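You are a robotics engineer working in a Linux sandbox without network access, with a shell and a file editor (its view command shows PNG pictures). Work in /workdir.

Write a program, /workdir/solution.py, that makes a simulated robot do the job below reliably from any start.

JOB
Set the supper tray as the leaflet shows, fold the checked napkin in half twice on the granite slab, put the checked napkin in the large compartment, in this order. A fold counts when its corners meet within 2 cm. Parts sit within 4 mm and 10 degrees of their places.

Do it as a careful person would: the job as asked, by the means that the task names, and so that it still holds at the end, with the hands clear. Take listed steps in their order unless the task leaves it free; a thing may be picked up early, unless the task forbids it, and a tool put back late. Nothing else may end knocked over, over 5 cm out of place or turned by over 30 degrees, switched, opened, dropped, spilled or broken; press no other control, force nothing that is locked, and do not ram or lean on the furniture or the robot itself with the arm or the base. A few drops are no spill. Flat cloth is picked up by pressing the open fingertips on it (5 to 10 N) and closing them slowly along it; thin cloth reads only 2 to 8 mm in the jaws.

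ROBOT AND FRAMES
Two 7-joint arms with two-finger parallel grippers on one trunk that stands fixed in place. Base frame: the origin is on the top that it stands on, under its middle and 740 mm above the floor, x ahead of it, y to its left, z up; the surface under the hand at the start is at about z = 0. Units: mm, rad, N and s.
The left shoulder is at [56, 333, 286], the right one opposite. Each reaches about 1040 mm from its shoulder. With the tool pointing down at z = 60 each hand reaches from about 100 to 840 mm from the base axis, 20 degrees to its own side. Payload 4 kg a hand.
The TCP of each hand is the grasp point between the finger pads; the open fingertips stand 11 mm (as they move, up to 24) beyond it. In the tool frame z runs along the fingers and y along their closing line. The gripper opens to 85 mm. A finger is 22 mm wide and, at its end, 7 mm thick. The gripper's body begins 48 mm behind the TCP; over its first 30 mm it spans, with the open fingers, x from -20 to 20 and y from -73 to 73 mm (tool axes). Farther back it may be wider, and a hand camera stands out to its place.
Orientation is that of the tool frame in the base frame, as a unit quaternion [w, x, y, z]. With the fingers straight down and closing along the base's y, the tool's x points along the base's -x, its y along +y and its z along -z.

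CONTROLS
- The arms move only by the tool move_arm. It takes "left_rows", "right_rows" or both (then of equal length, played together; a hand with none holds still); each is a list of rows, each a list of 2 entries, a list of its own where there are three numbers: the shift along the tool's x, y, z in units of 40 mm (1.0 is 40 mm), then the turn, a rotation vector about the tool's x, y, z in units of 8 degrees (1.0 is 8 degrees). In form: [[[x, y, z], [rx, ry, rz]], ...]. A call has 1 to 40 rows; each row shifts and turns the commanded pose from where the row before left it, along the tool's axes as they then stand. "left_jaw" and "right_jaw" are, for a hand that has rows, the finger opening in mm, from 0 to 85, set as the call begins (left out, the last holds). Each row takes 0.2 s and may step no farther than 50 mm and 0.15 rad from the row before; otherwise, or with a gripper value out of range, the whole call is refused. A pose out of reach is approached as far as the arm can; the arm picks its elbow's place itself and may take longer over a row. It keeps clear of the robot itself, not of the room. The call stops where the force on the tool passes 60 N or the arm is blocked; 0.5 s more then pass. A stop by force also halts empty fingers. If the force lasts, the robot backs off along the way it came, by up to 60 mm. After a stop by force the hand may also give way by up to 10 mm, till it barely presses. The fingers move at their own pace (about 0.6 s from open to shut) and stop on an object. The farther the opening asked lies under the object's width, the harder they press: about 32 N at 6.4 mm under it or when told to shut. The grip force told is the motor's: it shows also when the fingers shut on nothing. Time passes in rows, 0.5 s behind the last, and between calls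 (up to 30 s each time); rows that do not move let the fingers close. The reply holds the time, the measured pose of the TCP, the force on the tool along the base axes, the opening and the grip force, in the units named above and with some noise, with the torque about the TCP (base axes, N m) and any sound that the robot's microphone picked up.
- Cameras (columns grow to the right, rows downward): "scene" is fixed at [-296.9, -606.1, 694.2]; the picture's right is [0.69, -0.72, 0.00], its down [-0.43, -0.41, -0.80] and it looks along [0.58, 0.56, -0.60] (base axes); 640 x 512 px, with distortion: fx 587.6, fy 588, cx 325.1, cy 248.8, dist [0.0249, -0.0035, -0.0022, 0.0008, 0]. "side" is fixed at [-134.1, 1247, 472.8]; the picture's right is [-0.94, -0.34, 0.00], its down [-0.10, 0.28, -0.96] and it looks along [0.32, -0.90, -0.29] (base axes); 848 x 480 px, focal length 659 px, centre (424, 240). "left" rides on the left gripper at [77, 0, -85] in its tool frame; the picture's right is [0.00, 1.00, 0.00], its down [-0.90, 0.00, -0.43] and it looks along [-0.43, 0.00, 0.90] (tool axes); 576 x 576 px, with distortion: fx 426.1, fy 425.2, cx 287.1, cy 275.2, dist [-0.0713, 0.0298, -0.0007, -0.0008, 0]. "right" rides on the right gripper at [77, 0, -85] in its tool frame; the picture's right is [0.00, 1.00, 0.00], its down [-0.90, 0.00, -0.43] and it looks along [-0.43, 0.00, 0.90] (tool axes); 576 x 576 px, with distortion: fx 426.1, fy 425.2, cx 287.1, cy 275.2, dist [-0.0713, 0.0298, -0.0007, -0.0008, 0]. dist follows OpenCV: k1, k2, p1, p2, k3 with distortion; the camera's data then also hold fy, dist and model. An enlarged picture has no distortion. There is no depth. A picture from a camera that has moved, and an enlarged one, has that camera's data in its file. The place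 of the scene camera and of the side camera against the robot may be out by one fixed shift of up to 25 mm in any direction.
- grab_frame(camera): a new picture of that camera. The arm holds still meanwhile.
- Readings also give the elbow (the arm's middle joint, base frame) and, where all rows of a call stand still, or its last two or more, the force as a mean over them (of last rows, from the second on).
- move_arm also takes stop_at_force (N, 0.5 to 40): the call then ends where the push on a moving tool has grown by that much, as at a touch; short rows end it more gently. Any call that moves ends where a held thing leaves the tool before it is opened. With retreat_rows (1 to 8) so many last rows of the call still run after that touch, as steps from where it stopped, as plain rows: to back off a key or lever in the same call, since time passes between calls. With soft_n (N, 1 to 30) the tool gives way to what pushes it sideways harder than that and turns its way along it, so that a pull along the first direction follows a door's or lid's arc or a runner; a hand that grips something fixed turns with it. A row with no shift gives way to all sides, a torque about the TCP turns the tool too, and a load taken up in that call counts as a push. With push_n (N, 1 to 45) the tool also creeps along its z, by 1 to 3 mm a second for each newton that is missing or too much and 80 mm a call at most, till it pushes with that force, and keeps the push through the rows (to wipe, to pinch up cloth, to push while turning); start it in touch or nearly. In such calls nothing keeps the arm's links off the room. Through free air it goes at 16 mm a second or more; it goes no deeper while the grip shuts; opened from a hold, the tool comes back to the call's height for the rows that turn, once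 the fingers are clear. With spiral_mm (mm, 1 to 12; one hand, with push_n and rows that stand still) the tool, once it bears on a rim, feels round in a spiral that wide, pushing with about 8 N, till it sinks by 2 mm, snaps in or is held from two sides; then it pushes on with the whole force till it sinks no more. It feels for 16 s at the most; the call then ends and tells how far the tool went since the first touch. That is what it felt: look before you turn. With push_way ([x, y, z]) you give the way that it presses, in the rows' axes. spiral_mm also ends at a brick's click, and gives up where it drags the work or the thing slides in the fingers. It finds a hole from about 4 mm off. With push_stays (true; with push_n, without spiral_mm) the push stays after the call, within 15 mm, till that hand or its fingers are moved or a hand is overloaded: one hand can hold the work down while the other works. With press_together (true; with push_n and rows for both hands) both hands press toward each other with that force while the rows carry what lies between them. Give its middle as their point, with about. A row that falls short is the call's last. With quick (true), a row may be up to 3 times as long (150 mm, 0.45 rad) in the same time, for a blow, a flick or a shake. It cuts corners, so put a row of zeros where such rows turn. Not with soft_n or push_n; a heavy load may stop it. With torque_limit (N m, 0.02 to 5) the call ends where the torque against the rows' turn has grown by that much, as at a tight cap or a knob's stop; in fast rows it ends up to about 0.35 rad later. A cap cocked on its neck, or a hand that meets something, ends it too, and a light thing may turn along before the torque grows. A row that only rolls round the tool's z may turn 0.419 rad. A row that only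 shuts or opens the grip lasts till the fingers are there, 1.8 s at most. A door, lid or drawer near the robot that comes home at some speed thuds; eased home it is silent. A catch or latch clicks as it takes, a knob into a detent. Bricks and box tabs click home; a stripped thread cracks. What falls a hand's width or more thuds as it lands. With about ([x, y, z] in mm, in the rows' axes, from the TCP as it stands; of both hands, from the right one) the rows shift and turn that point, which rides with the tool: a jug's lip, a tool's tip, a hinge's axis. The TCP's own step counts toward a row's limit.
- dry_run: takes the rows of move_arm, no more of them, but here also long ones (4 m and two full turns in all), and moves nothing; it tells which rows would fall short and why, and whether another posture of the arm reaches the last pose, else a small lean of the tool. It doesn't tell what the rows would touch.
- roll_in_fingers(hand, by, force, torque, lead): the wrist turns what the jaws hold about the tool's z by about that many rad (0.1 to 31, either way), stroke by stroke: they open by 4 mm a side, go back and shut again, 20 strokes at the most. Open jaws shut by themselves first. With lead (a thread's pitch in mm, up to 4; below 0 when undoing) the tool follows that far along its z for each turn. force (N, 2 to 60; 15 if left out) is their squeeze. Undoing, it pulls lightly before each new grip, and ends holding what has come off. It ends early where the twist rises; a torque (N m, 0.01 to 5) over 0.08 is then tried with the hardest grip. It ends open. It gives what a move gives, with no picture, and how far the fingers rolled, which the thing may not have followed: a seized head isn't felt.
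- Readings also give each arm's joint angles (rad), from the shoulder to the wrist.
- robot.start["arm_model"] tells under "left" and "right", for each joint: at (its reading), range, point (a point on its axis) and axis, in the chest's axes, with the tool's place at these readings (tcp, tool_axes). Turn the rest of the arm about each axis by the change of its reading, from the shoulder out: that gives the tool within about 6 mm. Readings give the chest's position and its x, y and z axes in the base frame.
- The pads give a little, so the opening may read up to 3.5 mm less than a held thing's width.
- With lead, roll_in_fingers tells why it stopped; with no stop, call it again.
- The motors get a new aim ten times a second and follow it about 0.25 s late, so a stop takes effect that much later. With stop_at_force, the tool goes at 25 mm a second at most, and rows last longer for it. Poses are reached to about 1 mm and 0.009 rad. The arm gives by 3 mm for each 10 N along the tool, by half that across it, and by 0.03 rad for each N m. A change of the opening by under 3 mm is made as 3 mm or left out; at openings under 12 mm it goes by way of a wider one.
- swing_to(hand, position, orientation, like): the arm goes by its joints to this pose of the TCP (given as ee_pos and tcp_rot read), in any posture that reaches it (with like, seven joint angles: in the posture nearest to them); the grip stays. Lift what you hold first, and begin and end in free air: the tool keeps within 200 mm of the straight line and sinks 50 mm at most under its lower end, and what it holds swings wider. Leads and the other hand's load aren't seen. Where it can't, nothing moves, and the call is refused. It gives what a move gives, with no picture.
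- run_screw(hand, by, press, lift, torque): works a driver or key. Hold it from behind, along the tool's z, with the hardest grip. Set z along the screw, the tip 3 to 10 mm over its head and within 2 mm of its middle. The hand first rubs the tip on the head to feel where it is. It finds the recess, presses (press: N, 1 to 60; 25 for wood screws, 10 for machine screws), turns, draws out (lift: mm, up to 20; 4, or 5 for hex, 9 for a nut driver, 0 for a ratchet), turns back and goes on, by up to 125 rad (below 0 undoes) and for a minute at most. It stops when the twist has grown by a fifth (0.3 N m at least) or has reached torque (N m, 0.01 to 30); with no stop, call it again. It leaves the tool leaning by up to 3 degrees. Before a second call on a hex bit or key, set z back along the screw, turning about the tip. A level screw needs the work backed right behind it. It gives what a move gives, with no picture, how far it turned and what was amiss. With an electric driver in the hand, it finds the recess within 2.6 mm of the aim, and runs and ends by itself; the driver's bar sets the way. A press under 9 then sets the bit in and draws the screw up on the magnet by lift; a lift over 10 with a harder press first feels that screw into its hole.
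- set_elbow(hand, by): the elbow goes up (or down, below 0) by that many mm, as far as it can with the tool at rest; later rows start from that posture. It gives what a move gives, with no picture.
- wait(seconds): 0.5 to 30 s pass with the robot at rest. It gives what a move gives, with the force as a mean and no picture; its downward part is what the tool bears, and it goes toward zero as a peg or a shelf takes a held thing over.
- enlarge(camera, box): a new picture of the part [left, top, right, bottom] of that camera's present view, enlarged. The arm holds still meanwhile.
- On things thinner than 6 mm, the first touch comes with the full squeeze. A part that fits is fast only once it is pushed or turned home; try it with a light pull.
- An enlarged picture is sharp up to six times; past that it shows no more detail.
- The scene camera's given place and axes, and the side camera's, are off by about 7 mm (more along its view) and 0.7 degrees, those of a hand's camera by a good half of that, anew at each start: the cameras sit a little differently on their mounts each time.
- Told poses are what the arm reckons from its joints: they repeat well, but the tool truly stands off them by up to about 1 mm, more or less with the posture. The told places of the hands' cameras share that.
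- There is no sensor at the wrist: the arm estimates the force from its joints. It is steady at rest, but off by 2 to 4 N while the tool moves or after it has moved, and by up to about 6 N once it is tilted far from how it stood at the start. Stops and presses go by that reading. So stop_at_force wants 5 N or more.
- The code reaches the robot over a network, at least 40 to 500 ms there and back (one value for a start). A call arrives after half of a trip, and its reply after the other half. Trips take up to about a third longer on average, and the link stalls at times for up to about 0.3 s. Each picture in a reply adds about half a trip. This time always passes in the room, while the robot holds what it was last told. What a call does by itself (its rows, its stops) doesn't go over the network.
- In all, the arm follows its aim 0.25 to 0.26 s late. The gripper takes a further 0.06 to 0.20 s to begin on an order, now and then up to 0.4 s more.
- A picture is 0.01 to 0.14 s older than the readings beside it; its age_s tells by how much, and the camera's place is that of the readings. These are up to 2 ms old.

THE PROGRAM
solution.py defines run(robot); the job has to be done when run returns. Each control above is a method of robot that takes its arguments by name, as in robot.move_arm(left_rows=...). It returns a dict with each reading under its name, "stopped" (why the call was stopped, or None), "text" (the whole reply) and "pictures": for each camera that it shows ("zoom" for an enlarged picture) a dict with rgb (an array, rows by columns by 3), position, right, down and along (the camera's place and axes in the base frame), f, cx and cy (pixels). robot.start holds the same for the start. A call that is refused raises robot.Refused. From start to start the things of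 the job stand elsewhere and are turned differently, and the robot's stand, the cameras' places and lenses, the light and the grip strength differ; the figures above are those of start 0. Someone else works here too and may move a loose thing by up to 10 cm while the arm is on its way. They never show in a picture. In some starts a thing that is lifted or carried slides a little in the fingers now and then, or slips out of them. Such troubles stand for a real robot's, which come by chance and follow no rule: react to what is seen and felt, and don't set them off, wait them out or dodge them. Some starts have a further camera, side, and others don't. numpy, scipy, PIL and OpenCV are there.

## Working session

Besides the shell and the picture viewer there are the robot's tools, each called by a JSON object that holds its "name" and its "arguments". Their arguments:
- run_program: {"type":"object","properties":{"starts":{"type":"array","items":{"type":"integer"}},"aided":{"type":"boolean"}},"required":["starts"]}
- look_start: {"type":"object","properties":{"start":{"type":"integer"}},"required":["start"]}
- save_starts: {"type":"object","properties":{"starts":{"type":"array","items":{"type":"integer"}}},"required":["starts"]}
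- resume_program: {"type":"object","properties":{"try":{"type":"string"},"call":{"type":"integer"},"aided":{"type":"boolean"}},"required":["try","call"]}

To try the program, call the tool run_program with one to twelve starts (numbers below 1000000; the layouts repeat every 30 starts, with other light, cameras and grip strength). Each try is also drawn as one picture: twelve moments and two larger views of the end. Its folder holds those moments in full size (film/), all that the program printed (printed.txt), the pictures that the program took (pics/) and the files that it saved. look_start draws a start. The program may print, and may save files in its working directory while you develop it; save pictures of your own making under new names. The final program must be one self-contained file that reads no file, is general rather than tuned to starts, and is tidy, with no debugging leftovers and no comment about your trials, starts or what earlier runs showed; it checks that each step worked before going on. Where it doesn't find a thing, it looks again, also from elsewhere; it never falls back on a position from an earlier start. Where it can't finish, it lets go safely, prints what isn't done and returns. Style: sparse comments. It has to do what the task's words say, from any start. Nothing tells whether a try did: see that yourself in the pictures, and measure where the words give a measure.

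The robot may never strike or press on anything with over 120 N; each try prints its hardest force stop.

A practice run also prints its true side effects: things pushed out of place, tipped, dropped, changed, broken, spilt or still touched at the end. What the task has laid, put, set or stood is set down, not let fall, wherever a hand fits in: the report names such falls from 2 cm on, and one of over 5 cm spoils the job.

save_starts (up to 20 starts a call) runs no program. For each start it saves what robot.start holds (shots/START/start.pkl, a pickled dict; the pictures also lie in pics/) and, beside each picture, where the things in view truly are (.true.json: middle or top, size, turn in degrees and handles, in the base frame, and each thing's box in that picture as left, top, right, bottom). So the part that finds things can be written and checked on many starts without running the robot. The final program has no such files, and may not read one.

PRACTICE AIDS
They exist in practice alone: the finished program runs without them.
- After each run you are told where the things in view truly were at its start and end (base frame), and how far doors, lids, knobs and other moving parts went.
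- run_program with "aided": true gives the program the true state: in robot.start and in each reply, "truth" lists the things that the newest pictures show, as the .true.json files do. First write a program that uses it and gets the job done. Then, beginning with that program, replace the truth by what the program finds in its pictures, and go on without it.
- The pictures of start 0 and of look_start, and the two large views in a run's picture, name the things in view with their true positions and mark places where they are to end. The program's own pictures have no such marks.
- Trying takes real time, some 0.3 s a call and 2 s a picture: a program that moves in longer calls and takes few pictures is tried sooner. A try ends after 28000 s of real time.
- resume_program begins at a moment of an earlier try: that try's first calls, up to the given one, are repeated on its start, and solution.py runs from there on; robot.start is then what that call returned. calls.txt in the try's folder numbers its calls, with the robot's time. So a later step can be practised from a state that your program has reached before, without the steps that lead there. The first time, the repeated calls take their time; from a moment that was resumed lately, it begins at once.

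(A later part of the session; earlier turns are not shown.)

{"name": "run_program", "arguments": {"starts": [7921,7951,7981,8011,8041,8071,8102,8132,8162,8190,8220,8250], "aided": true}}

```text
start 7921: the program ran to its end; ended at 139 s after 42 calls; force stops 0; side effects: supper napkin is still touched; picture: runs/036_start7921/film.png
truly, at the start (base frame, mm): soup cup middle [119.0, -215.0, 34.0], turned -61.0 degrees; soup cup cover middle [304.0, -238.0, 17.0], turned -103.0 degrees; salt pot middle [503.0, -54.0, 27.0], turned 155.0 degrees; pepper pot middle [505.0, -152.0, 27.0], turned -71.0 degrees; relish dish middle [434.0, -202.0, 16.0], turned -82.0 degrees; beech soup spoon middle [233.0, -122.0, 7.0], turned -121.0 degrees; checked napkin middle [371.0, -806.0, 8.0], its own corners [[209.0, -634.0, 9.0], [202.0, -958.0, 9.0], [525.0, -972.0, 9.0], [532.0, -648.0, 9.0]], 100% lying open; granite slab top [371.0, -806.0, 8.0], turned -91.0 degrees; large compartment top [301.0, -404.0, 6.0], turned -91.0 degrees; empanada middle [422.0, 59.0, 23.0], turned -88.0 degrees; leaflet middle [646.0, -390.0, 133.0], turned -91.0 degrees; empanada middle [340.0, 60.0, 23.0], turned -97.0 degrees; supper tray middle [357.0, -435.0, 9.0], turned -91.0 degrees; walnut board middle [340.0, 60.0, 6.0], turned -91.0 degrees; empanada middle [258.0, 61.0, 23.0], turned -86.0 degrees; white pizza box inner wall middle [352.0, 198.0, 2.0], turned to 0.0 degrees (shut 90.0, open 0.0)
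truly, at the end (base frame, mm): soup cup middle [119.0, -215.0, 34.0], turned -61.0 degrees; soup cup cover middle [304.0, -238.0, 17.0], turned -103.0 degrees; salt pot middle [503.0, -54.0, 27.0], turned 155.0 degrees; pepper pot middle [505.0, -152.0, 27.0], turned -71.0 degrees; relish dish middle [434.0, -202.0, 16.0], turned -82.0 degrees; beech soup spoon middle [233.0, -122.0, 7.0], turned -121.0 degrees; checked napkin middle [358.0, -813.0, 11.0], its own corners [[192.0, -657.0, 9.0], [227.0, -950.0, 9.0], [481.0, -839.0, 9.0], [515.0, -662.0, 9.0]], 86% lying open; granite slab top [371.0, -806.0, 8.0], turned -91.0 degrees; large compartment top [301.0, -404.0, 6.0], turned -91.0 degrees
truly, parts that move: white pizza box inner wall turns from 90 (shut) to 0 (open) degrees: 0 at the start, 0 to 0 on the way, 0 at the end; white pizza box right side turns from 90 (shut) to 0 (open) degrees: 0 at the start, 0 to 0 on the way, 0 at the end

start 7951: the program ran to its end; ended at 145 s after 44 calls; force stops 0; side effects: supper napkin is still touched; picture: runs/036_start7951/film.png
truly, at the start (base frame, mm): soup cup middle [119.0, -215.0, 34.0], turned -61.0 degrees; soup cup cover middle [304.0, -238.0, 17.0], turned -103.0 degrees; salt pot middle [503.0, -54.0, 27.0], turned 155.0 degrees; pepper pot middle [505.0, -152.0, 27.0], turned -71.0 degrees; relish dish middle [434.0, -202.0, 16.0], turned -82.0 degrees; beech soup spoon middle [233.0, -122.0, 7.0], turned -121.0 degrees; checked napkin middle [371.0, -806.0, 8.0], its own corners [[209.0, -634.0, 9.0], [202.0, -958.0, 9.0], [525.0, -972.0, 9.0], [532.0, -648.0, 9.0]], 100% lying open; granite slab top [371.0, -806.0, 8.0], turned -91.0 degrees; large compartment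 top [301.0, -404.0, 6.0], turned -91.0 degrees; empanada middle [422.0, 59.0, 23.0], turned -88.0 degrees; empanada middle [340.0, 60.0, 23.0], turned -97.0 degrees; supper tray middle [357.0, -435.0, 9.0], turned -91.0 degrees; walnut board middle [340.0, 60.0, 6.0], turned -91.0 degrees; empanada middle [258.0, 61.0, 23.0], turned -86.0 degrees; leaflet middle [646.0, -390.0, 133.0], turned -91.0 degrees; white pizza box inner wall middle [352.0, 198.0, 2.0], turned to 0.0 degrees (shut 90.0, open 0.0)
truly, at the end (base frame, mm): soup cup middle [119.0, -215.0, 34.0], turned -61.0 degrees; soup cup cover middle [304.0, -238.0, 17.0], turned -103.0 degrees; salt pot middle [503.0, -54.0, 27.0], turned 155.0 degrees; pepper pot middle [505.0, -152.0, 27.0], turned -71.0 degrees; relish dish middle [434.0, -202.0, 16.0], turned -82.0 degrees; beech soup spoon middle [233.0, -122.0, 7.0], turned -121.0 degrees; checked napkin middle [357.0, -814.0, 11.0], its own corners [[194.0, -656.0, 9.0], [226.0, -906.0, 11.0], [494.0, -859.0, 32.0], [517.0, -674.0, 9.0]], 82% lying open; granite slab top [371.0, -806.0, 8.0], turned -91.0 degrees; large compartment top [301.0, -404.0, 6.0], turned -91.0 degrees
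truly, parts that move: white pizza box inner wall turns from 90 (shut) to 0 (open) degrees: 0 at the start, 0 to 0 on the way, 0 at the end

start 7981: the program ran to its end; ended at 151 s after 40 calls; force stops 0; side effects: supper napkin is still touched; picture: runs/036_start7981/film.png
truly, at the start (base frame, mm): soup cup middle [119.0, -215.0, 34.0], turned -61.0 degrees; soup cup cover middle [304.0, -238.0, 17.0], turned -103.0 degrees; salt pot middle [503.0, -54.0, 27.0], turned 155.0 degrees; pepper pot middle [505.0, -152.0, 27.0], turned -71.0 degrees; relish dish middle [434.0, -202.0, 16.0], turned -82.0 degrees; beech soup spoon middle [233.0, -122.0, 7.0], turned -121.0 degrees; checked napkin middle [371.0, -806.0, 8.0], its own corners [[209.0, -634.0, 9.0], [202.0, -958.0, 9.0], [525.0, -972.0, 9.0], [532.0, -648.0, 9.0]], 100% lying open; granite slab top [371.0, -806.0, 8.0], turned -91.0 degrees; large compartment top [301.0, -404.0, 6.0], turned -91.0 degrees; empanada middle [422.0, 59.0, 23.0], turned -88.0 degrees; empanada middle [340.0, 60.0, 23.0], turned -97.0 degrees; walnut board middle [340.0, 60.0, 6.0], turned -91.0 degrees; empanada middle [258.0, 61.0, 23.0], turned -86.0 degrees; supper tray middle [357.0, -435.0, 9.0], turned -91.0 degrees; leaflet middle [646.0, -390.0, 133.0], turned -91.0 degrees; white pizza box inner wall middle [352.0, 198.0, 2.0], turned to 0.0 degrees (shut 90.0, open 0.0)
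truly, at the end (base frame, mm): soup cup middle [119.0, -215.0, 34.0], turned -61.0 degrees; soup cup cover middle [304.0, -238.0, 17.0], turned -103.0 degrees; salt pot middle [503.0, -54.0, 27.0], turned 155.0 degrees; pepper pot middle [505.0, -152.0, 27.0], turned -71.0 degrees; relish dish middle [434.0, -202.0, 16.0], turned -82.0 degrees; beech soup spoon middle [233.0, -122.0, 7.0], turned -121.0 degrees; checked napkin middle [359.0, -816.0, 12.0], its own corners [[196.0, -657.0, 9.0], [256.0, -915.0, 9.0], [480.0, -849.0, 23.0], [519.0, -671.0, 9.0]], 84% lying open; granite slab top [371.0, -806.0, 8.0], turned -91.0 degrees; large compartment top [301.0, -404.0, 6.0], turned -91.0 degrees
truly, parts that move: white pizza box inner wall turns from 90 (shut) to 0 (open) degrees: 0 at the start, 0 to 0 on the way, 0 at the end

start 8011: the program ran to its end; ended at 146 s after 40 calls; force stops 0; side effects: supper napkin is still touched; picture: runs/036_start8011/film.png
truly, at the start (base frame, mm): soup cup middle [119.0, -215.0, 34.0], turned -61.0 degrees; soup cup cover middle [304.0, -238.0, 17.0], turned -103.0 degrees; salt pot middle [503.0, -54.0, 27.0], turned 155.0 degrees; pepper pot middle [505.0, -152.0, 27.0], turned -71.0 degrees; relish dish middle [434.0, -202.0, 16.0], turned -82.0 degrees; beech soup spoon middle [233.0, -122.0, 7.0], turned -121.0 degrees; checked napkin middle [371.0, -806.0, 8.0], its own corners [[209.0, -634.0, 9.0], [202.0, -958.0, 9.0], [525.0, -972.0, 9.0], [532.0, -648.0, 9.0]], 100% lying open; granite slab top [371.0, -806.0, 8.0], turned -91.0 degrees; large compartment top [301.0, -404.0, 6.0], turned -91.0 degrees; supper tray middle [357.0, -435.0, 9.0], turned -91.0 degrees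; leaflet middle [646.0, -390.0, 133.0], turned -91.0 degrees; empanada middle [422.0, 59.0, 23.0], turned -88.0 degrees; empanada middle [340.0, 60.0, 23.0], turned -97.0 degrees; walnut board middle [340.0, 60.0, 6.0], turned -91.0 degrees; white pizza box right front ear middle [468.0, 249.0, 2.0], turned to -0.0 degrees (shut 90.0, open 0.0); white pizza box inner wall middle [352.0, 198.0, 2.0], turned to 0.0 degrees (shut 90.0, open 0.0)
truly, at the end (base frame, mm): soup cup middle [119.0, -215.0, 34.0], turned -61.0 degrees; soup cup cover middle [304.0, -238.0, 17.0], turned -103.0 degrees; salt pot middle [503.0, -54.0, 27.0], turned 155.0 degrees; pepper pot middle [505.0, -152.0, 27.0], turned -71.0 degrees; relish dish middle [434.0, -202.0, 16.0], turned -82.0 degrees; beech soup spoon middle [233.0, -122.0, 7.0], turned -121.0 degrees; checked napkin middle [358.0, -815.0, 11.0], its own corners [[196.0, -655.0, 9.0], [222.0, -928.0, 9.0], [424.0, -835.0, 26.0], [519.0, -666.0, 9.0]], 86% lying open; granite slab top [371.0, -806.0, 8.0], turned -91.0 degrees; large compartment top [301.0, -404.0, 6.0], turned -91.0 degrees
truly, parts that move: white pizza box right front ear turns from 90 (shut) to 0 (open) degrees: -0 at the start, -0 to -0 on the way, -0 at the end; white pizza box inner wall turns from 90 (shut) to 0 (open) degrees: 0 at the start, 0 to 0 on the way, 0 at the end; white pizza box lid flap turns from 90 (shut) to 0 (open) degrees: 0 at the start, 0 to 0 on the way, 0 at the end; white pizza box lid turns from 90 (shut) to 0 (open) degrees: 0 at the start, 0 to 0 on the way, 0 at the end; white pizza box right lid wing turns from 90 (shut) to 0 (open) degrees: 0 at the start, 0 to 0 on the way, 0 at the end; white pizza box back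 wall turns from 90 (shut) to 0 (open) degrees: -0 at the start, -0 to -0 on the way, -0 at the end

start 8041: the program ran to its end; ended at 138 s after 40 calls; force stops 0; side effects: supper napkin is still touched; picture: runs/036_start8041/film.png
truly, at the start (base frame, mm): soup cup middle [119.0, -215.0, 34.0], turned -61.0 degrees; soup cup cover middle [304.0, -238.0, 17.0], turned -103.0 degrees; salt pot middle [503.0, -54.0, 27.0], turned 155.0 degrees; pepper pot middle [505.0, -152.0, 27.0], turned -71.0 degrees; relish dish middle [434.0, -202.0, 16.0], turned -82.0 degrees; beech soup spoon middle [233.0, -122.0, 7.0], turned -121.0 degrees; checked napkin middle [371.0, -806.0, 8.0], its own corners [[209.0, -634.0, 9.0], [202.0, -958.0, 9.0], [525.0, -972.0, 9.0], [532.0, -648.0, 9.0]], 100% lying open; granite slab top [371.0, -806.0, 8.0], turned -91.0 degrees; large compartment top [301.0, -404.0, 6.0], turned -91.0 degrees; leaflet middle [646.0, -390.0, 133.0], turned -91.0 degrees; supper tray middle [357.0, -435.0, 9.0], turned -91.0 degrees; empanada middle [422.0, 59.0, 23.0], turned -88.0 degrees; empanada middle [340.0, 60.0, 23.0], turned -97.0 degrees; walnut board middle [340.0, 60.0, 6.0], turned -91.0 degrees; empanada middle [258.0, 61.0, 23.0], turned -86.0 degrees; white pizza box right front ear middle [468.0, 249.0, 2.0], turned to -0.0 degrees (shut 90.0, open 0.0)
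truly, at the end (base frame, mm): soup cup middle [119.0, -215.0, 34.0], turned -61.0 degrees; soup cup cover middle [304.0, -238.0, 17.0], turned -103.0 degrees; salt pot middle [503.0, -54.0, 27.0], turned 155.0 degrees; pepper pot middle [505.0, -152.0, 27.0], turned -71.0 degrees; relish dish middle [434.0, -202.0, 16.0], turned -82.0 degrees; beech soup spoon middle [233.0, -122.0, 7.0], turned -121.0 degrees; checked napkin middle [352.0, -824.0, 12.0], its own corners [[192.0, -664.0, 9.0], [226.0, -906.0, 11.0], [432.0, -831.0, 29.0], [514.0, -687.0, 9.0]], 78% lying open; granite slab top [371.0, -806.0, 8.0], turned -91.0 degrees
truly, parts that move: white pizza box right front ear turns from 90 (shut) to 0 (open) degrees: -0 at the start, -0 to -0 on the way, -0 at the end; white pizza box lid flap turns from 90 (shut) to 0 (open) degrees: 0 at the start, 0 to 0 on the way, 0 at the end; white pizza box left lid wing turns from 90 (shut) to 0 (open) degrees: 0 at the start, 0 to 0 on the way, 0 at the end; white pizza box lid turns from 90 (shut) to 0 (open) degrees: 0 at the start, 0 to 0 on the way, 0 at the end; white pizza box right lid wing turns from 90 (shut) to 0 (open) degrees: 0 at the start, 0 to 0 on the way, 0 at the end; white pizza box left back ear turns from 90 (shut) to 0 (open) degrees: 0 at the start, 0 to 0 on the way, 0 at the end

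start 8071: the program ran to its end; ended at 140 s after 40 calls; force stops 0; side effects: supper napkin is still touched; picture: runs/036_start8071/film.png
truly, at the start (base frame, mm): soup cup middle [119.0, -215.0, 34.0], turned -61.0 degrees; soup cup cover middle [304.0, -238.0, 17.0], turned -103.0 degrees; salt pot middle [503.0, -54.0, 27.0], turned 155.0 degrees; pepper pot middle [505.0, -152.0, 27.0], turned -71.0 degrees; relish dish middle [434.0, -202.0, 16.0], turned -82.0 degrees; beech soup spoon middle [233.0, -122.0, 7.0], turned -121.0 degrees; checked napkin middle [371.0, -806.0, 8.0], its own corners [[209.0, -634.0, 9.0], [202.0, -958.0, 9.0], [525.0, -972.0, 9.0], [532.0, -648.0, 9.0]], 100% lying open; granite slab top [371.0, -806.0, 8.0], turned -91.0 degrees; large compartment top [301.0, -404.0, 6.0], turned -91.0 degrees; empanada middle [422.0, 59.0, 23.0], turned -88.0 degrees; empanada middle [340.0, 60.0, 23.0], turned -97.0 degrees; walnut board middle [340.0, 60.0, 6.0], turned -91.0 degrees; empanada middle [258.0, 61.0, 23.0], turned -86.0 degrees; supper tray middle [357.0, -435.0, 9.0], turned -91.0 degrees; white pizza box inner wall middle [352.0, 198.0, 2.0], turned to 0.0 degrees (shut 90.0, open 0.0); leaflet middle [646.0, -390.0, 133.0], turned -91.0 degrees
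truly, at the end (base frame, mm): soup cup middle [119.0, -215.0, 34.0], turned -61.0 degrees; soup cup cover middle [304.0, -238.0, 17.0], turned -103.0 degrees; salt pot middle [503.0, -54.0, 27.0], turned 155.0 degrees; pepper pot middle [505.0, -152.0, 27.0], turned -71.0 degrees; relish dish middle [434.0, -202.0, 16.0], turned -82.0 degrees; beech soup spoon middle [233.0, -122.0, 7.0], turned -121.0 degrees; checked napkin middle [361.0, -825.0, 14.0], its own corners [[198.0, -669.0, 9.0], [308.0, -917.0, 9.0], [488.0, -893.0, 9.0], [519.0, -685.0, 9.0]], 77% lying open; granite slab top [371.0, -806.0, 8.0], turned -91.0 degrees; large compartment top [301.0, -404.0, 6.0], turned -91.0 degrees
truly, parts that move: white pizza box inner wall turns from 90 (shut) to 0 (open) degrees: 0 at the start, 0 to 0 on the way, 0 at the end

start 8102: the program ran to its end; ended at 137 s after 39 calls; force stops 0; side effects: supper napkin is still touched; picture: runs/036_start8102/film.png
truly, at the start (base frame, mm): soup cup middle [270.0, 428.0, 34.0], turned -118.0 degrees; soup cup cover middle [388.0, 401.0, 17.0], turned -88.0 degrees; salt pot middle [488.0, 572.0, 27.0], turned 119.0 degrees; pepper pot middle [584.0, 579.0, 27.0], turned -162.0 degrees; relish dish middle [500.0, 486.0, 16.0], turned -52.0 degrees; beech soup spoon middle [170.0, 454.0, 7.0], turned -52.0 degrees; checked napkin middle [371.0, -170.0, 8.0], its own corners [[209.0, 2.0, 9.0], [202.0, -322.0, 9.0], [525.0, -335.0, 9.0], [532.0, -12.0, 9.0]], 100% lying open; granite slab top [371.0, -169.0, 8.0], turned -91.0 degrees; large compartment top [301.0, 232.0, 6.0], turned -91.0 degrees; supper tray middle [357.0, 201.0, 9.0], turned -91.0 degrees; empanada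 middle [422.0, 695.0, 23.0], turned -88.0 degrees; empanada middle [340.0, 696.0, 23.0], turned -97.0 degrees; walnut board middle [340.0, 696.0, 6.0], turned -91.0 degrees; empanada middle [258.0, 698.0, 23.0], turned -86.0 degrees; leaflet middle [646.0, 247.0, 133.0], turned -91.0 degrees
truly, at the end (base frame, mm): soup cup middle [270.0, 428.0, 34.0], turned -118.0 degrees; soup cup cover middle [388.0, 401.0, 17.0], turned -88.0 degrees; salt pot middle [488.0, 572.0, 27.0], turned 119.0 degrees; pepper pot middle [584.0, 579.0, 27.0], turned -162.0 degrees; relish dish middle [500.0, 486.0, 16.0], turned -52.0 degrees; beech soup spoon middle [170.0, 454.0, 7.0], turned -52.0 degrees; checked napkin middle [380.0, -157.0, 11.0], its own corners [[232.0, 15.0, 9.0], [228.0, -309.0, 9.0], [397.0, -286.0, 12.0], [483.0, -33.0, 17.0]], 82% lying open; granite slab top [371.0, -169.0, 8.0], turned -91.0 degrees; large compartment top [301.0, 232.0, 6.0], turned -91.0 degrees; supper tray middle [357.0, 201.0, 9.0], turned -91.0 degrees; leaflet middle [646.0, 247.0, 133.0], turned -91.0 degrees

start 8132: the program ran to its end; ended at 154 s after 38 calls; force stops 0; side effects: supper napkin is still touched; picture: runs/036_start8132/film.png
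truly, at the start (base frame, mm): soup cup middle [270.0, 428.0, 34.0], turned -118.0 degrees; soup cup cover middle [388.0, 401.0, 17.0], turned -88.0 degrees; salt pot middle [488.0, 572.0, 27.0], turned 119.0 degrees; pepper pot middle [584.0, 579.0, 27.0], turned -162.0 degrees; relish dish middle [500.0, 486.0, 16.0], turned -52.0 degrees; beech soup spoon middle [170.0, 454.0, 7.0], turned -52.0 degrees; checked napkin middle [371.0, -170.0, 8.0], its own corners [[209.0, 2.0, 9.0], [202.0, -322.0, 9.0], [525.0, -335.0, 9.0], [532.0, -12.0, 9.0]], 100% lying open; granite slab top [371.0, -169.0, 8.0], turned -91.0 degrees; large compartment top [301.0, 232.0, 6.0], turned -91.0 degrees; leaflet middle [646.0, 247.0, 133.0], turned -91.0 degrees; supper tray middle [357.0, 201.0, 9.0], turned -91.0 degrees; empanada middle [422.0, 695.0, 23.0], turned -88.0 degrees; empanada middle [340.0, 696.0, 23.0], turned -97.0 degrees; walnut board middle [340.0, 696.0, 6.0], turned -91.0 degrees; empanada middle [258.0, 698.0, 23.0], turned -86.0 degrees
truly, at the end (base frame, mm): soup cup middle [270.0, 428.0, 34.0], turned -118.0 degrees; soup cup cover middle [388.0, 401.0, 17.0], turned -88.0 degrees; salt pot middle [488.0, 572.0, 27.0], turned 119.0 degrees; pepper pot middle [584.0, 579.0, 27.0], turned -162.0 degrees; relish dish middle [500.0, 486.0, 16.0], turned -52.0 degrees; beech soup spoon middle [170.0, 454.0, 7.0], turned -52.0 degrees; checked napkin middle [378.0, -149.0, 12.0], its own corners [[235.0, 24.0, 9.0], [227.0, -300.0, 9.0], [358.0, -249.0, 22.0], [477.0, -45.0, 19.0]], 77% lying open; granite slab top [371.0, -169.0, 8.0], turned -91.0 degrees; large compartment top [301.0, 232.0, 6.0], turned -91.0 degrees; supper tray middle [357.0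, 201.0, 9.0], turned -91.0 degrees; leaflet middle [646.0, 247.0, 133.0], turned -91.0 degrees

start 8162: the program ran to its end; ended at 132 s after 38 calls; force stops 0; side effects: supper napkin is still touched; picture: runs/036_start8162/film.png
truly, at the start (base frame, mm): soup cup middle [270.0, 428.0, 34.0], turned -118.0 degrees; soup cup cover middle [388.0, 401.0, 17.0], turned -88.0 degrees; salt pot middle [488.0, 572.0, 27.0], turned 119.0 degrees; pepper pot middle [584.0, 579.0, 27.0], turned -162.0 degrees; relish dish middle [500.0, 486.0, 16.0], turned -52.0 degrees; beech soup spoon middle [170.0, 454.0, 7.0], turned -52.0 degrees; checked napkin middle [371.0, -170.0, 8.0], its own corners [[209.0, 2.0, 9.0], [202.0, -322.0, 9.0], [525.0, -335.0, 9.0], [532.0, -12.0, 9.0]], 100% lying open; granite slab top [371.0, -169.0, 8.0], turned -91.0 degrees; large compartment top [301.0, 232.0, 6.0], turned -91.0 degrees; leaflet middle [646.0, 247.0, 133.0], turned -91.0 degrees; supper tray middle [357.0, 201.0, 9.0], turned -91.0 degrees; empanada middle [422.0, 695.0, 23.0], turned -88.0 degrees; empanada middle [340.0, 696.0, 23.0], turned -97.0 degrees; walnut board middle [340.0, 696.0, 6.0], turned -91.0 degrees; empanada middle [258.0, 698.0, 23.0], turned -86.0 degrees
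truly, at the end (base frame, mm): soup cup middle [270.0, 428.0, 34.0], turned -118.0 degrees; soup cup cover middle [388.0, 401.0, 17.0], turned -88.0 degrees; salt pot middle [488.0, 572.0, 27.0], turned 119.0 degrees; pepper pot middle [584.0, 579.0, 27.0], turned -162.0 degrees; relish dish middle [500.0, 486.0, 16.0], turned -52.0 degrees; beech soup spoon middle [170.0, 454.0, 7.0], turned -52.0 degrees; checked napkin middle [430.0, -153.0, 17.0], its own corners [[311.0, -21.0, 9.0], [396.0, -329.0, 9.0], [376.0, -212.0, 15.0], [513.0, -22.0, 9.0]], 44% lying open; granite slab top [371.0, -169.0, 8.0], turned -91.0 degrees; large compartment top [301.0, 232.0, 6.0], turned -91.0 degrees; supper tray middle [357.0, 201.0, 9.0], turned -91.0 degrees; leaflet middle [646.0, 247.0, 133.0], turned -91.0 degrees

start 8190: the program ran to its end; ended at 138 s after 38 calls; force stops 0; side effects: supper napkin is still touched; picture: runs/036_start8190/film.png
truly, at the start (base frame, mm): soup cup middle [277.0, 378.0, 34.0], turned -109.0 degrees; soup cup cover middle [344.0, 318.0, 17.0], turned -93.0 degrees; salt pot middle [447.0, 454.0, 27.0], turned 125.0 degrees; pepper pot middle [530.0, 531.0, 27.0], turned -140.0 degrees; relish dish middle [460.0, 334.0, 16.0], turned -91.0 degrees; beech soup spoon middle [193.0, 418.0, 7.0], turned -59.0 degrees; checked napkin middle [371.0, -241.0, 8.0], its own corners [[209.0, -69.0, 9.0], [202.0, -392.0, 9.0], [525.0, -406.0, 9.0], [532.0, -82.0, 9.0]], 100% lying open; granite slab top [371.0, -240.0, 8.0], turned -91.0 degrees; large compartment top [301.0, 161.0, 6.0], turned -91.0 degrees; leaflet middle [646.0, 176.0, 133.0], turned -91.0 degrees; supper tray middle [357.0, 130.0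, 9.0], turned -91.0 degrees; empanada middle [422.0, 624.0, 23.0], turned -88.0 degrees; empanada middle [340.0, 626.0, 23.0], turned -97.0 degrees; walnut board middle [340.0, 626.0, 6.0], turned -91.0 degrees
truly, at the end (base frame, mm): soup cup middle [277.0, 378.0, 34.0], turned -109.0 degrees; soup cup cover middle [344.0, 318.0, 17.0], turned -93.0 degrees; salt pot middle [447.0, 454.0, 27.0], turned 125.0 degrees; pepper pot middle [530.0, 531.0, 27.0], turned -140.0 degrees; relish dish middle [460.0, 334.0, 16.0], turned -91.0 degrees; beech soup spoon middle [193.0, 418.0, 7.0], turned -59.0 degrees; checked napkin middle [379.0, -226.0, 12.0], its own corners [[234.0, -58.0, 9.0], [230.0, -382.0, 9.0], [370.0, -339.0, 10.0], [486.0, -103.0, 10.0]], 77% lying open; granite slab top [371.0, -240.0, 8.0], turned -91.0 degrees; large compartment top [301.0, 161.0, 6.0], turned -91.0 degrees; supper tray middle [357.0, 130.0, 9.0], turned -91.0 degrees; leaflet middle [646.0, 176.0, 133.0], turned -91.0 degrees

start 8220: the program ran to its end; ended at 141 s after 40 calls; force stops 0; side effects: supper napkin is still touched; picture: runs/036_start8220/film.png
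truly, at the start (base frame, mm): soup cup middle [277.0, 378.0, 34.0], turned -109.0 degrees; soup cup cover middle [344.0, 318.0, 17.0], turned -93.0 degrees; salt pot middle [447.0, 454.0, 27.0], turned 125.0 degrees; pepper pot middle [530.0, 531.0, 27.0], turned -140.0 degrees; relish dish middle [460.0, 334.0, 16.0], turned -91.0 degrees; beech soup spoon middle [193.0, 418.0, 7.0], turned -59.0 degrees; checked napkin middle [371.0, -241.0, 8.0], its own corners [[209.0, -69.0, 9.0], [202.0, -392.0, 9.0], [525.0, -406.0, 9.0], [532.0, -82.0, 9.0]], 100% lying open; granite slab top [371.0, -240.0, 8.0], turned -91.0 degrees; large compartment top [301.0, 161.0, 6.0], turned -91.0 degrees; leaflet middle [646.0, 176.0, 133.0], turned -91.0 degrees; supper tray middle [357.0, 130.0, 9.0], turned -91.0 degrees; empanada middle [422.0, 624.0, 23.0], turned -88.0 degrees; empanada middle [340.0, 626.0, 23.0], turned -97.0 degrees; walnut board middle [340.0, 626.0, 6.0], turned -91.0 degrees
truly, at the end (base frame, mm): soup cup middle [277.0, 378.0, 34.0], turned -109.0 degrees; soup cup cover middle [344.0, 318.0, 17.0], turned -93.0 degrees; salt pot middle [447.0, 454.0, 27.0], turned 125.0 degrees; pepper pot middle [530.0, 531.0, 27.0], turned -140.0 degrees; relish dish middle [460.0, 334.0, 16.0], turned -91.0 degrees; beech soup spoon middle [193.0, 418.0, 7.0], turned -59.0 degrees; checked napkin middle [411.0, -209.0, 15.0], its own corners [[299.0, -32.0, 9.0], [302.0, -356.0, 9.0], [415.0, -269.0, 9.0], [531.0, -88.0, 9.0]], 56% lying open; granite slab top [371.0, -240.0, 8.0], turned -91.0 degrees; large compartment top [301.0, 161.0, 6.0], turned -91.0 degrees; supper tray middle [357.0, 130.0, 9.0], turned -91.0 degrees; leaflet middle [646.0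, 176.0, 133.0], turned -91.0 degrees

start 8250: the program ran to its end; ended at 137 s after 40 calls; force stops 0; side effects: supper napkin is still touched; picture: runs/036_start8250/film.png
truly, at the start (base frame, mm): soup cup middle [277.0, 378.0, 34.0], turned -109.0 degrees; soup cup cover middle [344.0, 318.0, 17.0], turned -93.0 degrees; salt pot middle [447.0, 454.0, 27.0], turned 125.0 degrees; pepper pot middle [530.0, 531.0, 27.0], turned -140.0 degrees; relish dish middle [460.0, 334.0, 16.0], turned -91.0 degrees; beech soup spoon middle [193.0, 418.0, 7.0], turned -59.0 degrees; checked napkin middle [371.0, -241.0, 8.0], its own corners [[209.0, -69.0, 9.0], [202.0, -392.0, 9.0], [525.0, -406.0, 9.0], [532.0, -82.0, 9.0]], 100% lying open; granite slab top [371.0, -240.0, 8.0], turned -91.0 degrees; large compartment top [301.0, 161.0, 6.0], turned -91.0 degrees; supper tray middle [357.0, 130.0, 9.0], turned -91.0 degrees; leaflet middle [646.0, 176.0, 133.0], turned -91.0 degrees
truly, at the end (base frame, mm): soup cup middle [277.0, 378.0, 34.0], turned -109.0 degrees; soup cup cover middle [344.0, 318.0, 17.0], turned -93.0 degrees; salt pot middle [447.0, 454.0, 27.0], turned 125.0 degrees; pepper pot middle [530.0, 531.0, 27.0], turned -140.0 degrees; relish dish middle [460.0, 334.0, 16.0], turned -91.0 degrees; beech soup spoon middle [193.0, 418.0, 7.0], turned -59.0 degrees; checked napkin middle [414.0, -213.0, 11.0], its own corners [[244.0, -63.0, 9.0], [297.0, -383.0, 9.0], [427.0, -324.0, 14.0], [486.0, -153.0, 9.0]], 73% lying open; granite slab top [371.0, -240.0, 8.0], turned -91.0 degrees; large compartment top [301.0, 161.0, 6.0], turned -91.0 degrees; supper tray middle [357.0, 130.0, 9.0], turned -91.0 degrees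; leaflet middle [646.0, 176.0, 133.0], turned -91.0 degrees
```

```bash
cd /workdir; for d in runs/036_*; do echo "${d##*start} $(grep -h '^LOC variant' $d/log.txt | cut -c13-16) $(grep -h '^LOC shut' $d/log.txt | sed 's/.*gap//')"; grep -h '^LOC try' $d/log.txt | head -3 | cut -c9- | sed 's/, /,/g; s/^/    /'; done
```

```text
7921 74 [ ': 2.0, 't': (38, 30)}
    0 (38,30) [21,-63] [0,3] back [0,4] [-46,117] [0,-4] 
    5 (38,30) [25,-70] [-15,-108] back [-2,3] [-42,118] [0,-6] 
    10 (38,30) [29,-74] [-55,-161] back [-1,3] [-70,116] [0,-6] 
7951 74 [ ': 2.0, 't': (38, 30)}
    2 (38,30) [16,-39] [-1,4] back [1,68] [-29,115] [0,-9] 
    7 (38,30) [18,-58] [-13,-103] back [2,68] [-30,113] [-1,-10] 
    0 (38,30) [20,-60] [-14,-109] back [2,67] [-27,118] [-1,-12] 
7981 95 [ ': 2.1, 't': (38, 30)}
    4 (38,30) [79,-85] [2,7] back [13,68] [-46,134] [-1,-9] 
    9 (38,30) [44,-77] [-35,-121] back [43,83] [-52,133] [-1,-8] 
    2 (38,30) [50,-79] [-49,-125] back [44,84] [-48,137] [-1,-8] 
8011 74 [ ': 2.1, 't': (38, 30)}
    6 (38,10) [62,-85] [-3,-73] back [-4,6] [-94,201] [0,-6] 
    11 (38,30) [18,-45] [-73,-83] back [-15,36] [-107,194] [-1,-6] 
    4 (38,30) [22,-57] [-104,-112] back [-10,49] [-103,185] [-1,-6] 
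8041 74 [ ': 1.9, 't': (38, 30)}
    8 (38,30) [19,-60] [-12,-97] back [-6,63] [-111,194] [0,-9] 
    1 (38,30) [18,-59] [-104,-112] back [-2,63] [-100,156] [0,-21] 
    6 (30,10) [28,-76] [-81,-130] back [-5,63] [-101,118] [-4,-25] 
8071 95 [ ': 2.1, 't': (38, 30)}
    10 (38,30) [77,-95] [2,5] back [65,71] [-41,116] [0,-9] 
    3 (38,30) [113,-74] [-36,-123] back [90,66] [-42,118] [0,-9] 
    8 (38,30) [117,-60] [-42,-128] back [91,59] [-40,126] [0,-9] 
8102 74 [ ': 1.9, 't': (38, 10)}
    0 (38,10) [20,-66] [-26,-122] back [-2,3] [-36,129] [0,-4] 
    5 (38,10) [24,-70] [-26,-123] back [0,3] [-37,128] [0,-5] 
    10 (38,10) [24,-66] [-26,-122] back [3,1] [-37,133] [0,-5] 
8132 74 [ ': 2.0, 't': (38, 10)}
    2 (38,10) [19,-61] [-27,-119] back [-1,3] [-37,143] [1,-3] 
    7 (38,10) [23,-61] [-27,-121] back [-8,29] [-30,115] [1,-6] 
    0 (38,10) [26,-65] [-28,-118] back [-8,31] [-79,184] [1,-14] 
8162 95 [ ': 1.9, 't': (38, 10)}
    4 (30,10) [20,-63] [-27,-124] back [45,95] [-72,149] [-11,-66] 
    9 (38,10) [31,38] [-41,-73] back [57,109] [-100,158] [-10,-72] 
    2 (38,10) [76,-31] [-92,-70] back [-3,51] [-128,119] [-11,-72] 
8190 74 [ ': 1.9, 't': (22, 10)}
    6 (38,30) [32,-84] [-7,13] back [1,2] [-24,111] [-1,-9] 
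    11 (22,10) [23,-67] [-22,-116] back [0,1] [-36,111] [-1,-10] 
    4 (22,10) [25,-68] [-24,-126] back [3,1] [-60,167] [-1,-19] 
8220 74 [ ': 2.0, 't': (22, 10)}
    8 (22,10) [21,-65] [0,-64] back [-1,2] [-120,206] [-1,-3] 
    1 (22,10) [18,-60] [-109,-107] back [-1,2] [-110,194] [-1,-2] 
    6 (38,30) [33,-76] [-107,-117] back [2,0] [-91,179] [-1,-7] 
8250 95 [ ': 2.0, 't': (22, 10)}
    10 (14,0) [36,-76] [2,-62] back [76,81] [-24,90] [1,-5] 
    3 (22,10) [94,-78] [-22,-121] back [76,80] [-51,135] [1,-7] 
    8 (22,10) [95,-77] [-25,-124] back [76,80] [-50,151] [1,-9] 
```

```bash
cd /workdir; sed -n 1,110p dev/f_table.py; cat dev/h_run.py; sed -n 75,110p dev/b_view.py
```

```text
class Table:
    """The two hands and what is known of the things on the table."""

    def __init__(self, robot):
        self.room, readings = Room(), dict(robot.start)
        self.hands = [Hand(robot, readings, self.room, side) for side in ("left", "right")]
        self.parts = make_parts()
        self.slab = None

    def nearest(self, point):
        return sorted(self.hands, key=lambda hand: norm((hand.chain.base - point)[:2]))

    def use(self, hand):
        """Parks the other hand; at first use, learns from the tray how the camera sits."""
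        for other in self.hands:
            if other is not hand:
                other.park()
        if self.room.tray is None or hand.calibrated:
            return []
        middle = at(self.room.tray, 12)
        yaws = heading(hand.chain.base - middle) + np.arange(-40, 41, 20)
        views = [hand.look_at(middle, distance, yaws + turned, raise_by=6)
                 for turned, distance in ((-90, 440), (0, 320), (90, 440))]
        place, mount, share = fit_tray([self.bare(view) for view in views], self.room.tray, hand.mount,
                                       (10, 10, 1.5, *MOUNT_GIVE))
        if share < 0.7:
            raise Trouble("the tray doesn't show where it was seen")
        self.note_tray(place)
        hand.mount, hand.calibrated = mount, True
        return views

    def bare(self, view):
        """The view without the parts on the tray."""
        view = copy(view)
        view.free = view.free.copy()
        for part in self.parts:
            if part.pose and self.room.level(part.pose[0]):
                view.hide(part.body())
        return view

    def overview(self, offset=0):
        views = []
        for hand in self.hands:
            for other in self.hands:
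                if other is not hand:
                    other.park()
            for bearing in offset + np.array([-55, 0, 55]):
                with suppress(Trouble):
                    views.append(hand.look_at(at(hand.chain.base + 370 * way(bearing), 0), 620, [bearing + 180], raise_by=6))
            if hand.wood is None and any(view.hand is hand for view in views):
                hand.wood = wood_colour([view for view in views if view.hand is hand])
        return views

    def survey(self, offset):
        """Finds the tray, the leaflets, the napkin and the parts from high above."""
        room = self.room
        room.posts["unseen"] = [((400, 0), 2000, 280)]
        views = self.overview(offset)
        del room.posts["unseen"]
        fits = [fit_tray([min(views, key=lambda view: norm(view.position - at(guess, 0)))], guess, np.zeros(6), (10, 10, 2))
                for guess in spot_tray(views)[:3]]
        room.tray = max(fits, key=lambda fit: fit[2])[0]
        room.leaflets, self.slab = spot_leaflets(views, room.tray), spot_napkin(views)
        if self.slab is None or not room.leaflets:
            raise Trouble("the napkin or the leaflet wasn't found")
        self.hands = self.nearest(room.on_tray((0, 100)))
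        views += self.use(self.hands[0])
        for view in views:
            view.seat(view.hand.mount)
        room.leaflets = spot_leaflets([view for view in views if view.hand.calibrated], room.tray, room.leaflets)
        for part in self.parts:
            self.search(part, views)
        room.clutter = spot_clutter(views, room, self.slab)

    def get_bearings(self):
        for offset in (0, 20):
            with suppress(Trouble):
                return self.survey(offset)
        self.survey(-20)

    def note(self, part, pose):
        part.pose = pose
        self.room.posts[part.name] = part.posts()

    def note_tray(self, place):
        for part in self.parts:
            if part.placed:
                self.note(part, (part.pose[0] + self.place_of(part, place) - self.place_of(part), part.pose[1]))
        self.room.tray = place

    def search(self, part, views, fallen=False):
        pose, share = find_part(views, part, self.room, None, fallen)
        if share < 0.5:
            raise Trouble(f"the {part.name} wasn't found")
        self.note(part, pose)

    def notice(self, view, part, sought=True):
        """Brings the part's pose up to date; False if the picture doesn't show it."""
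        if not sought and view.sample(part.body()[None], view.free).mean() < 0.9:
            return False
        fits = [fit_part(view, part, part.pose, (4, 4, 0, 0, 0, 3))]
        if fits[0][1] < 0.8:
            fits.append(find_part([view], part, self.room, part.pose[0], sought))
            fits.append(fit_leaning(view, part, fits[0][0], self.room) if sought else (None, 0.0))
        pose, share = max(fits, key=lambda fit: fit[1])
        if share < (0.55 if sought else 0.7):
            return False
        self.note(part, part.turned(view, pose))


def run(robot):
    table = Table(robot)
    steps = [("look over the table", table.get_bearings)]
    steps += [(f"set the {part.name}", partial(table.set_part, part)) for part in table.parts]
    for done, (_, step) in enumerate(steps):
        try:
            step()
        except (Trouble, robot.Refused) as trouble:
            print(f"Stopped: {trouble}. Not done:", ", ".join(name for name, _ in steps[done:]))
            break
    for hand in table.hands:
        with suppress(Trouble, robot.Refused):
            hand.park()
    """Red against green and green against blue."""
    return np.log(rgb[..., 0] / rgb[..., 1]), np.log(rgb[..., 1] / rgb[..., 2])


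def wood_colour(views):
    """The commonest warm colour, which is the table's."""
    rgb = np.vstack([view.colours(1.5)[view.free > 0][::7] for view in views])
    a, b = hues(rgb)
    near = (a > 0.1) & (a < 0.6) & (b > 0.33) & (b < 1.0) & (rgb[:, 1] > 0.5 * np.percentile(rgb[:, 1], 80))
    for _ in range(4):
        near = (np.hypot(a - np.median(a[near]), b - np.median(b[near])) < 0.12) & (rgb[:, 1] > 45)
    return np.median(rgb[near], axis=0)


def grid(centre, yaw, half, step=1.0):
    """Points on the level of `centre`; rows run along `yaw`, columns across it."""
    a, b = (np.arange(-h, h + step / 2, step) for h in np.broadcast_to(half, 2))
    return centre + a[:, None, None] * way(yaw) + b[None, :, None] * way(yaw + 90)


def find_edges(view, image, pixels, across, reach):
    """Where `image` falls most steeply along each normal, and how steeply (0 where it is hidden)."""
    steps = np.arange(-reach - 2, reach + 2.1, 0.5)
    line = (pixels[:, None] + steps[:, None] * across[:, None]).astype(np.float32)
    seen, profile = (cv2.remap(i, line[..., 0], line[..., 1], cv2.INTER_LINEAR) for i in (view.free, image))
    fall = -2 * ndimage.gaussian_filter1d(profile, 1.5, order=1, axis=1, mode="nearest")
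    best = np.argmax((fall * (1 - 0.4 * (steps / (reach + 1)) ** 2))[:, 3:-3], axis=1) + 3
    rows = np.arange(len(best))
    a, b, c = (fall[rows, best + k] for k in (-1, 0, 1))
    offset = steps[best] + 0.5 * np.clip(0.5 * (a - c) / np.minimum(a - 2 * b + c, -1e-6), -1, 1)
    return pixels + offset[:, None] * across, b * seen[rows, best] * seen[:, len(steps) // 2]


def tray_edges():
    """Top edges of the rim and the rings, their normals from light to dark, and from where they show:
    1 from the light side, -1 from the dark side, 0 from both."""
```

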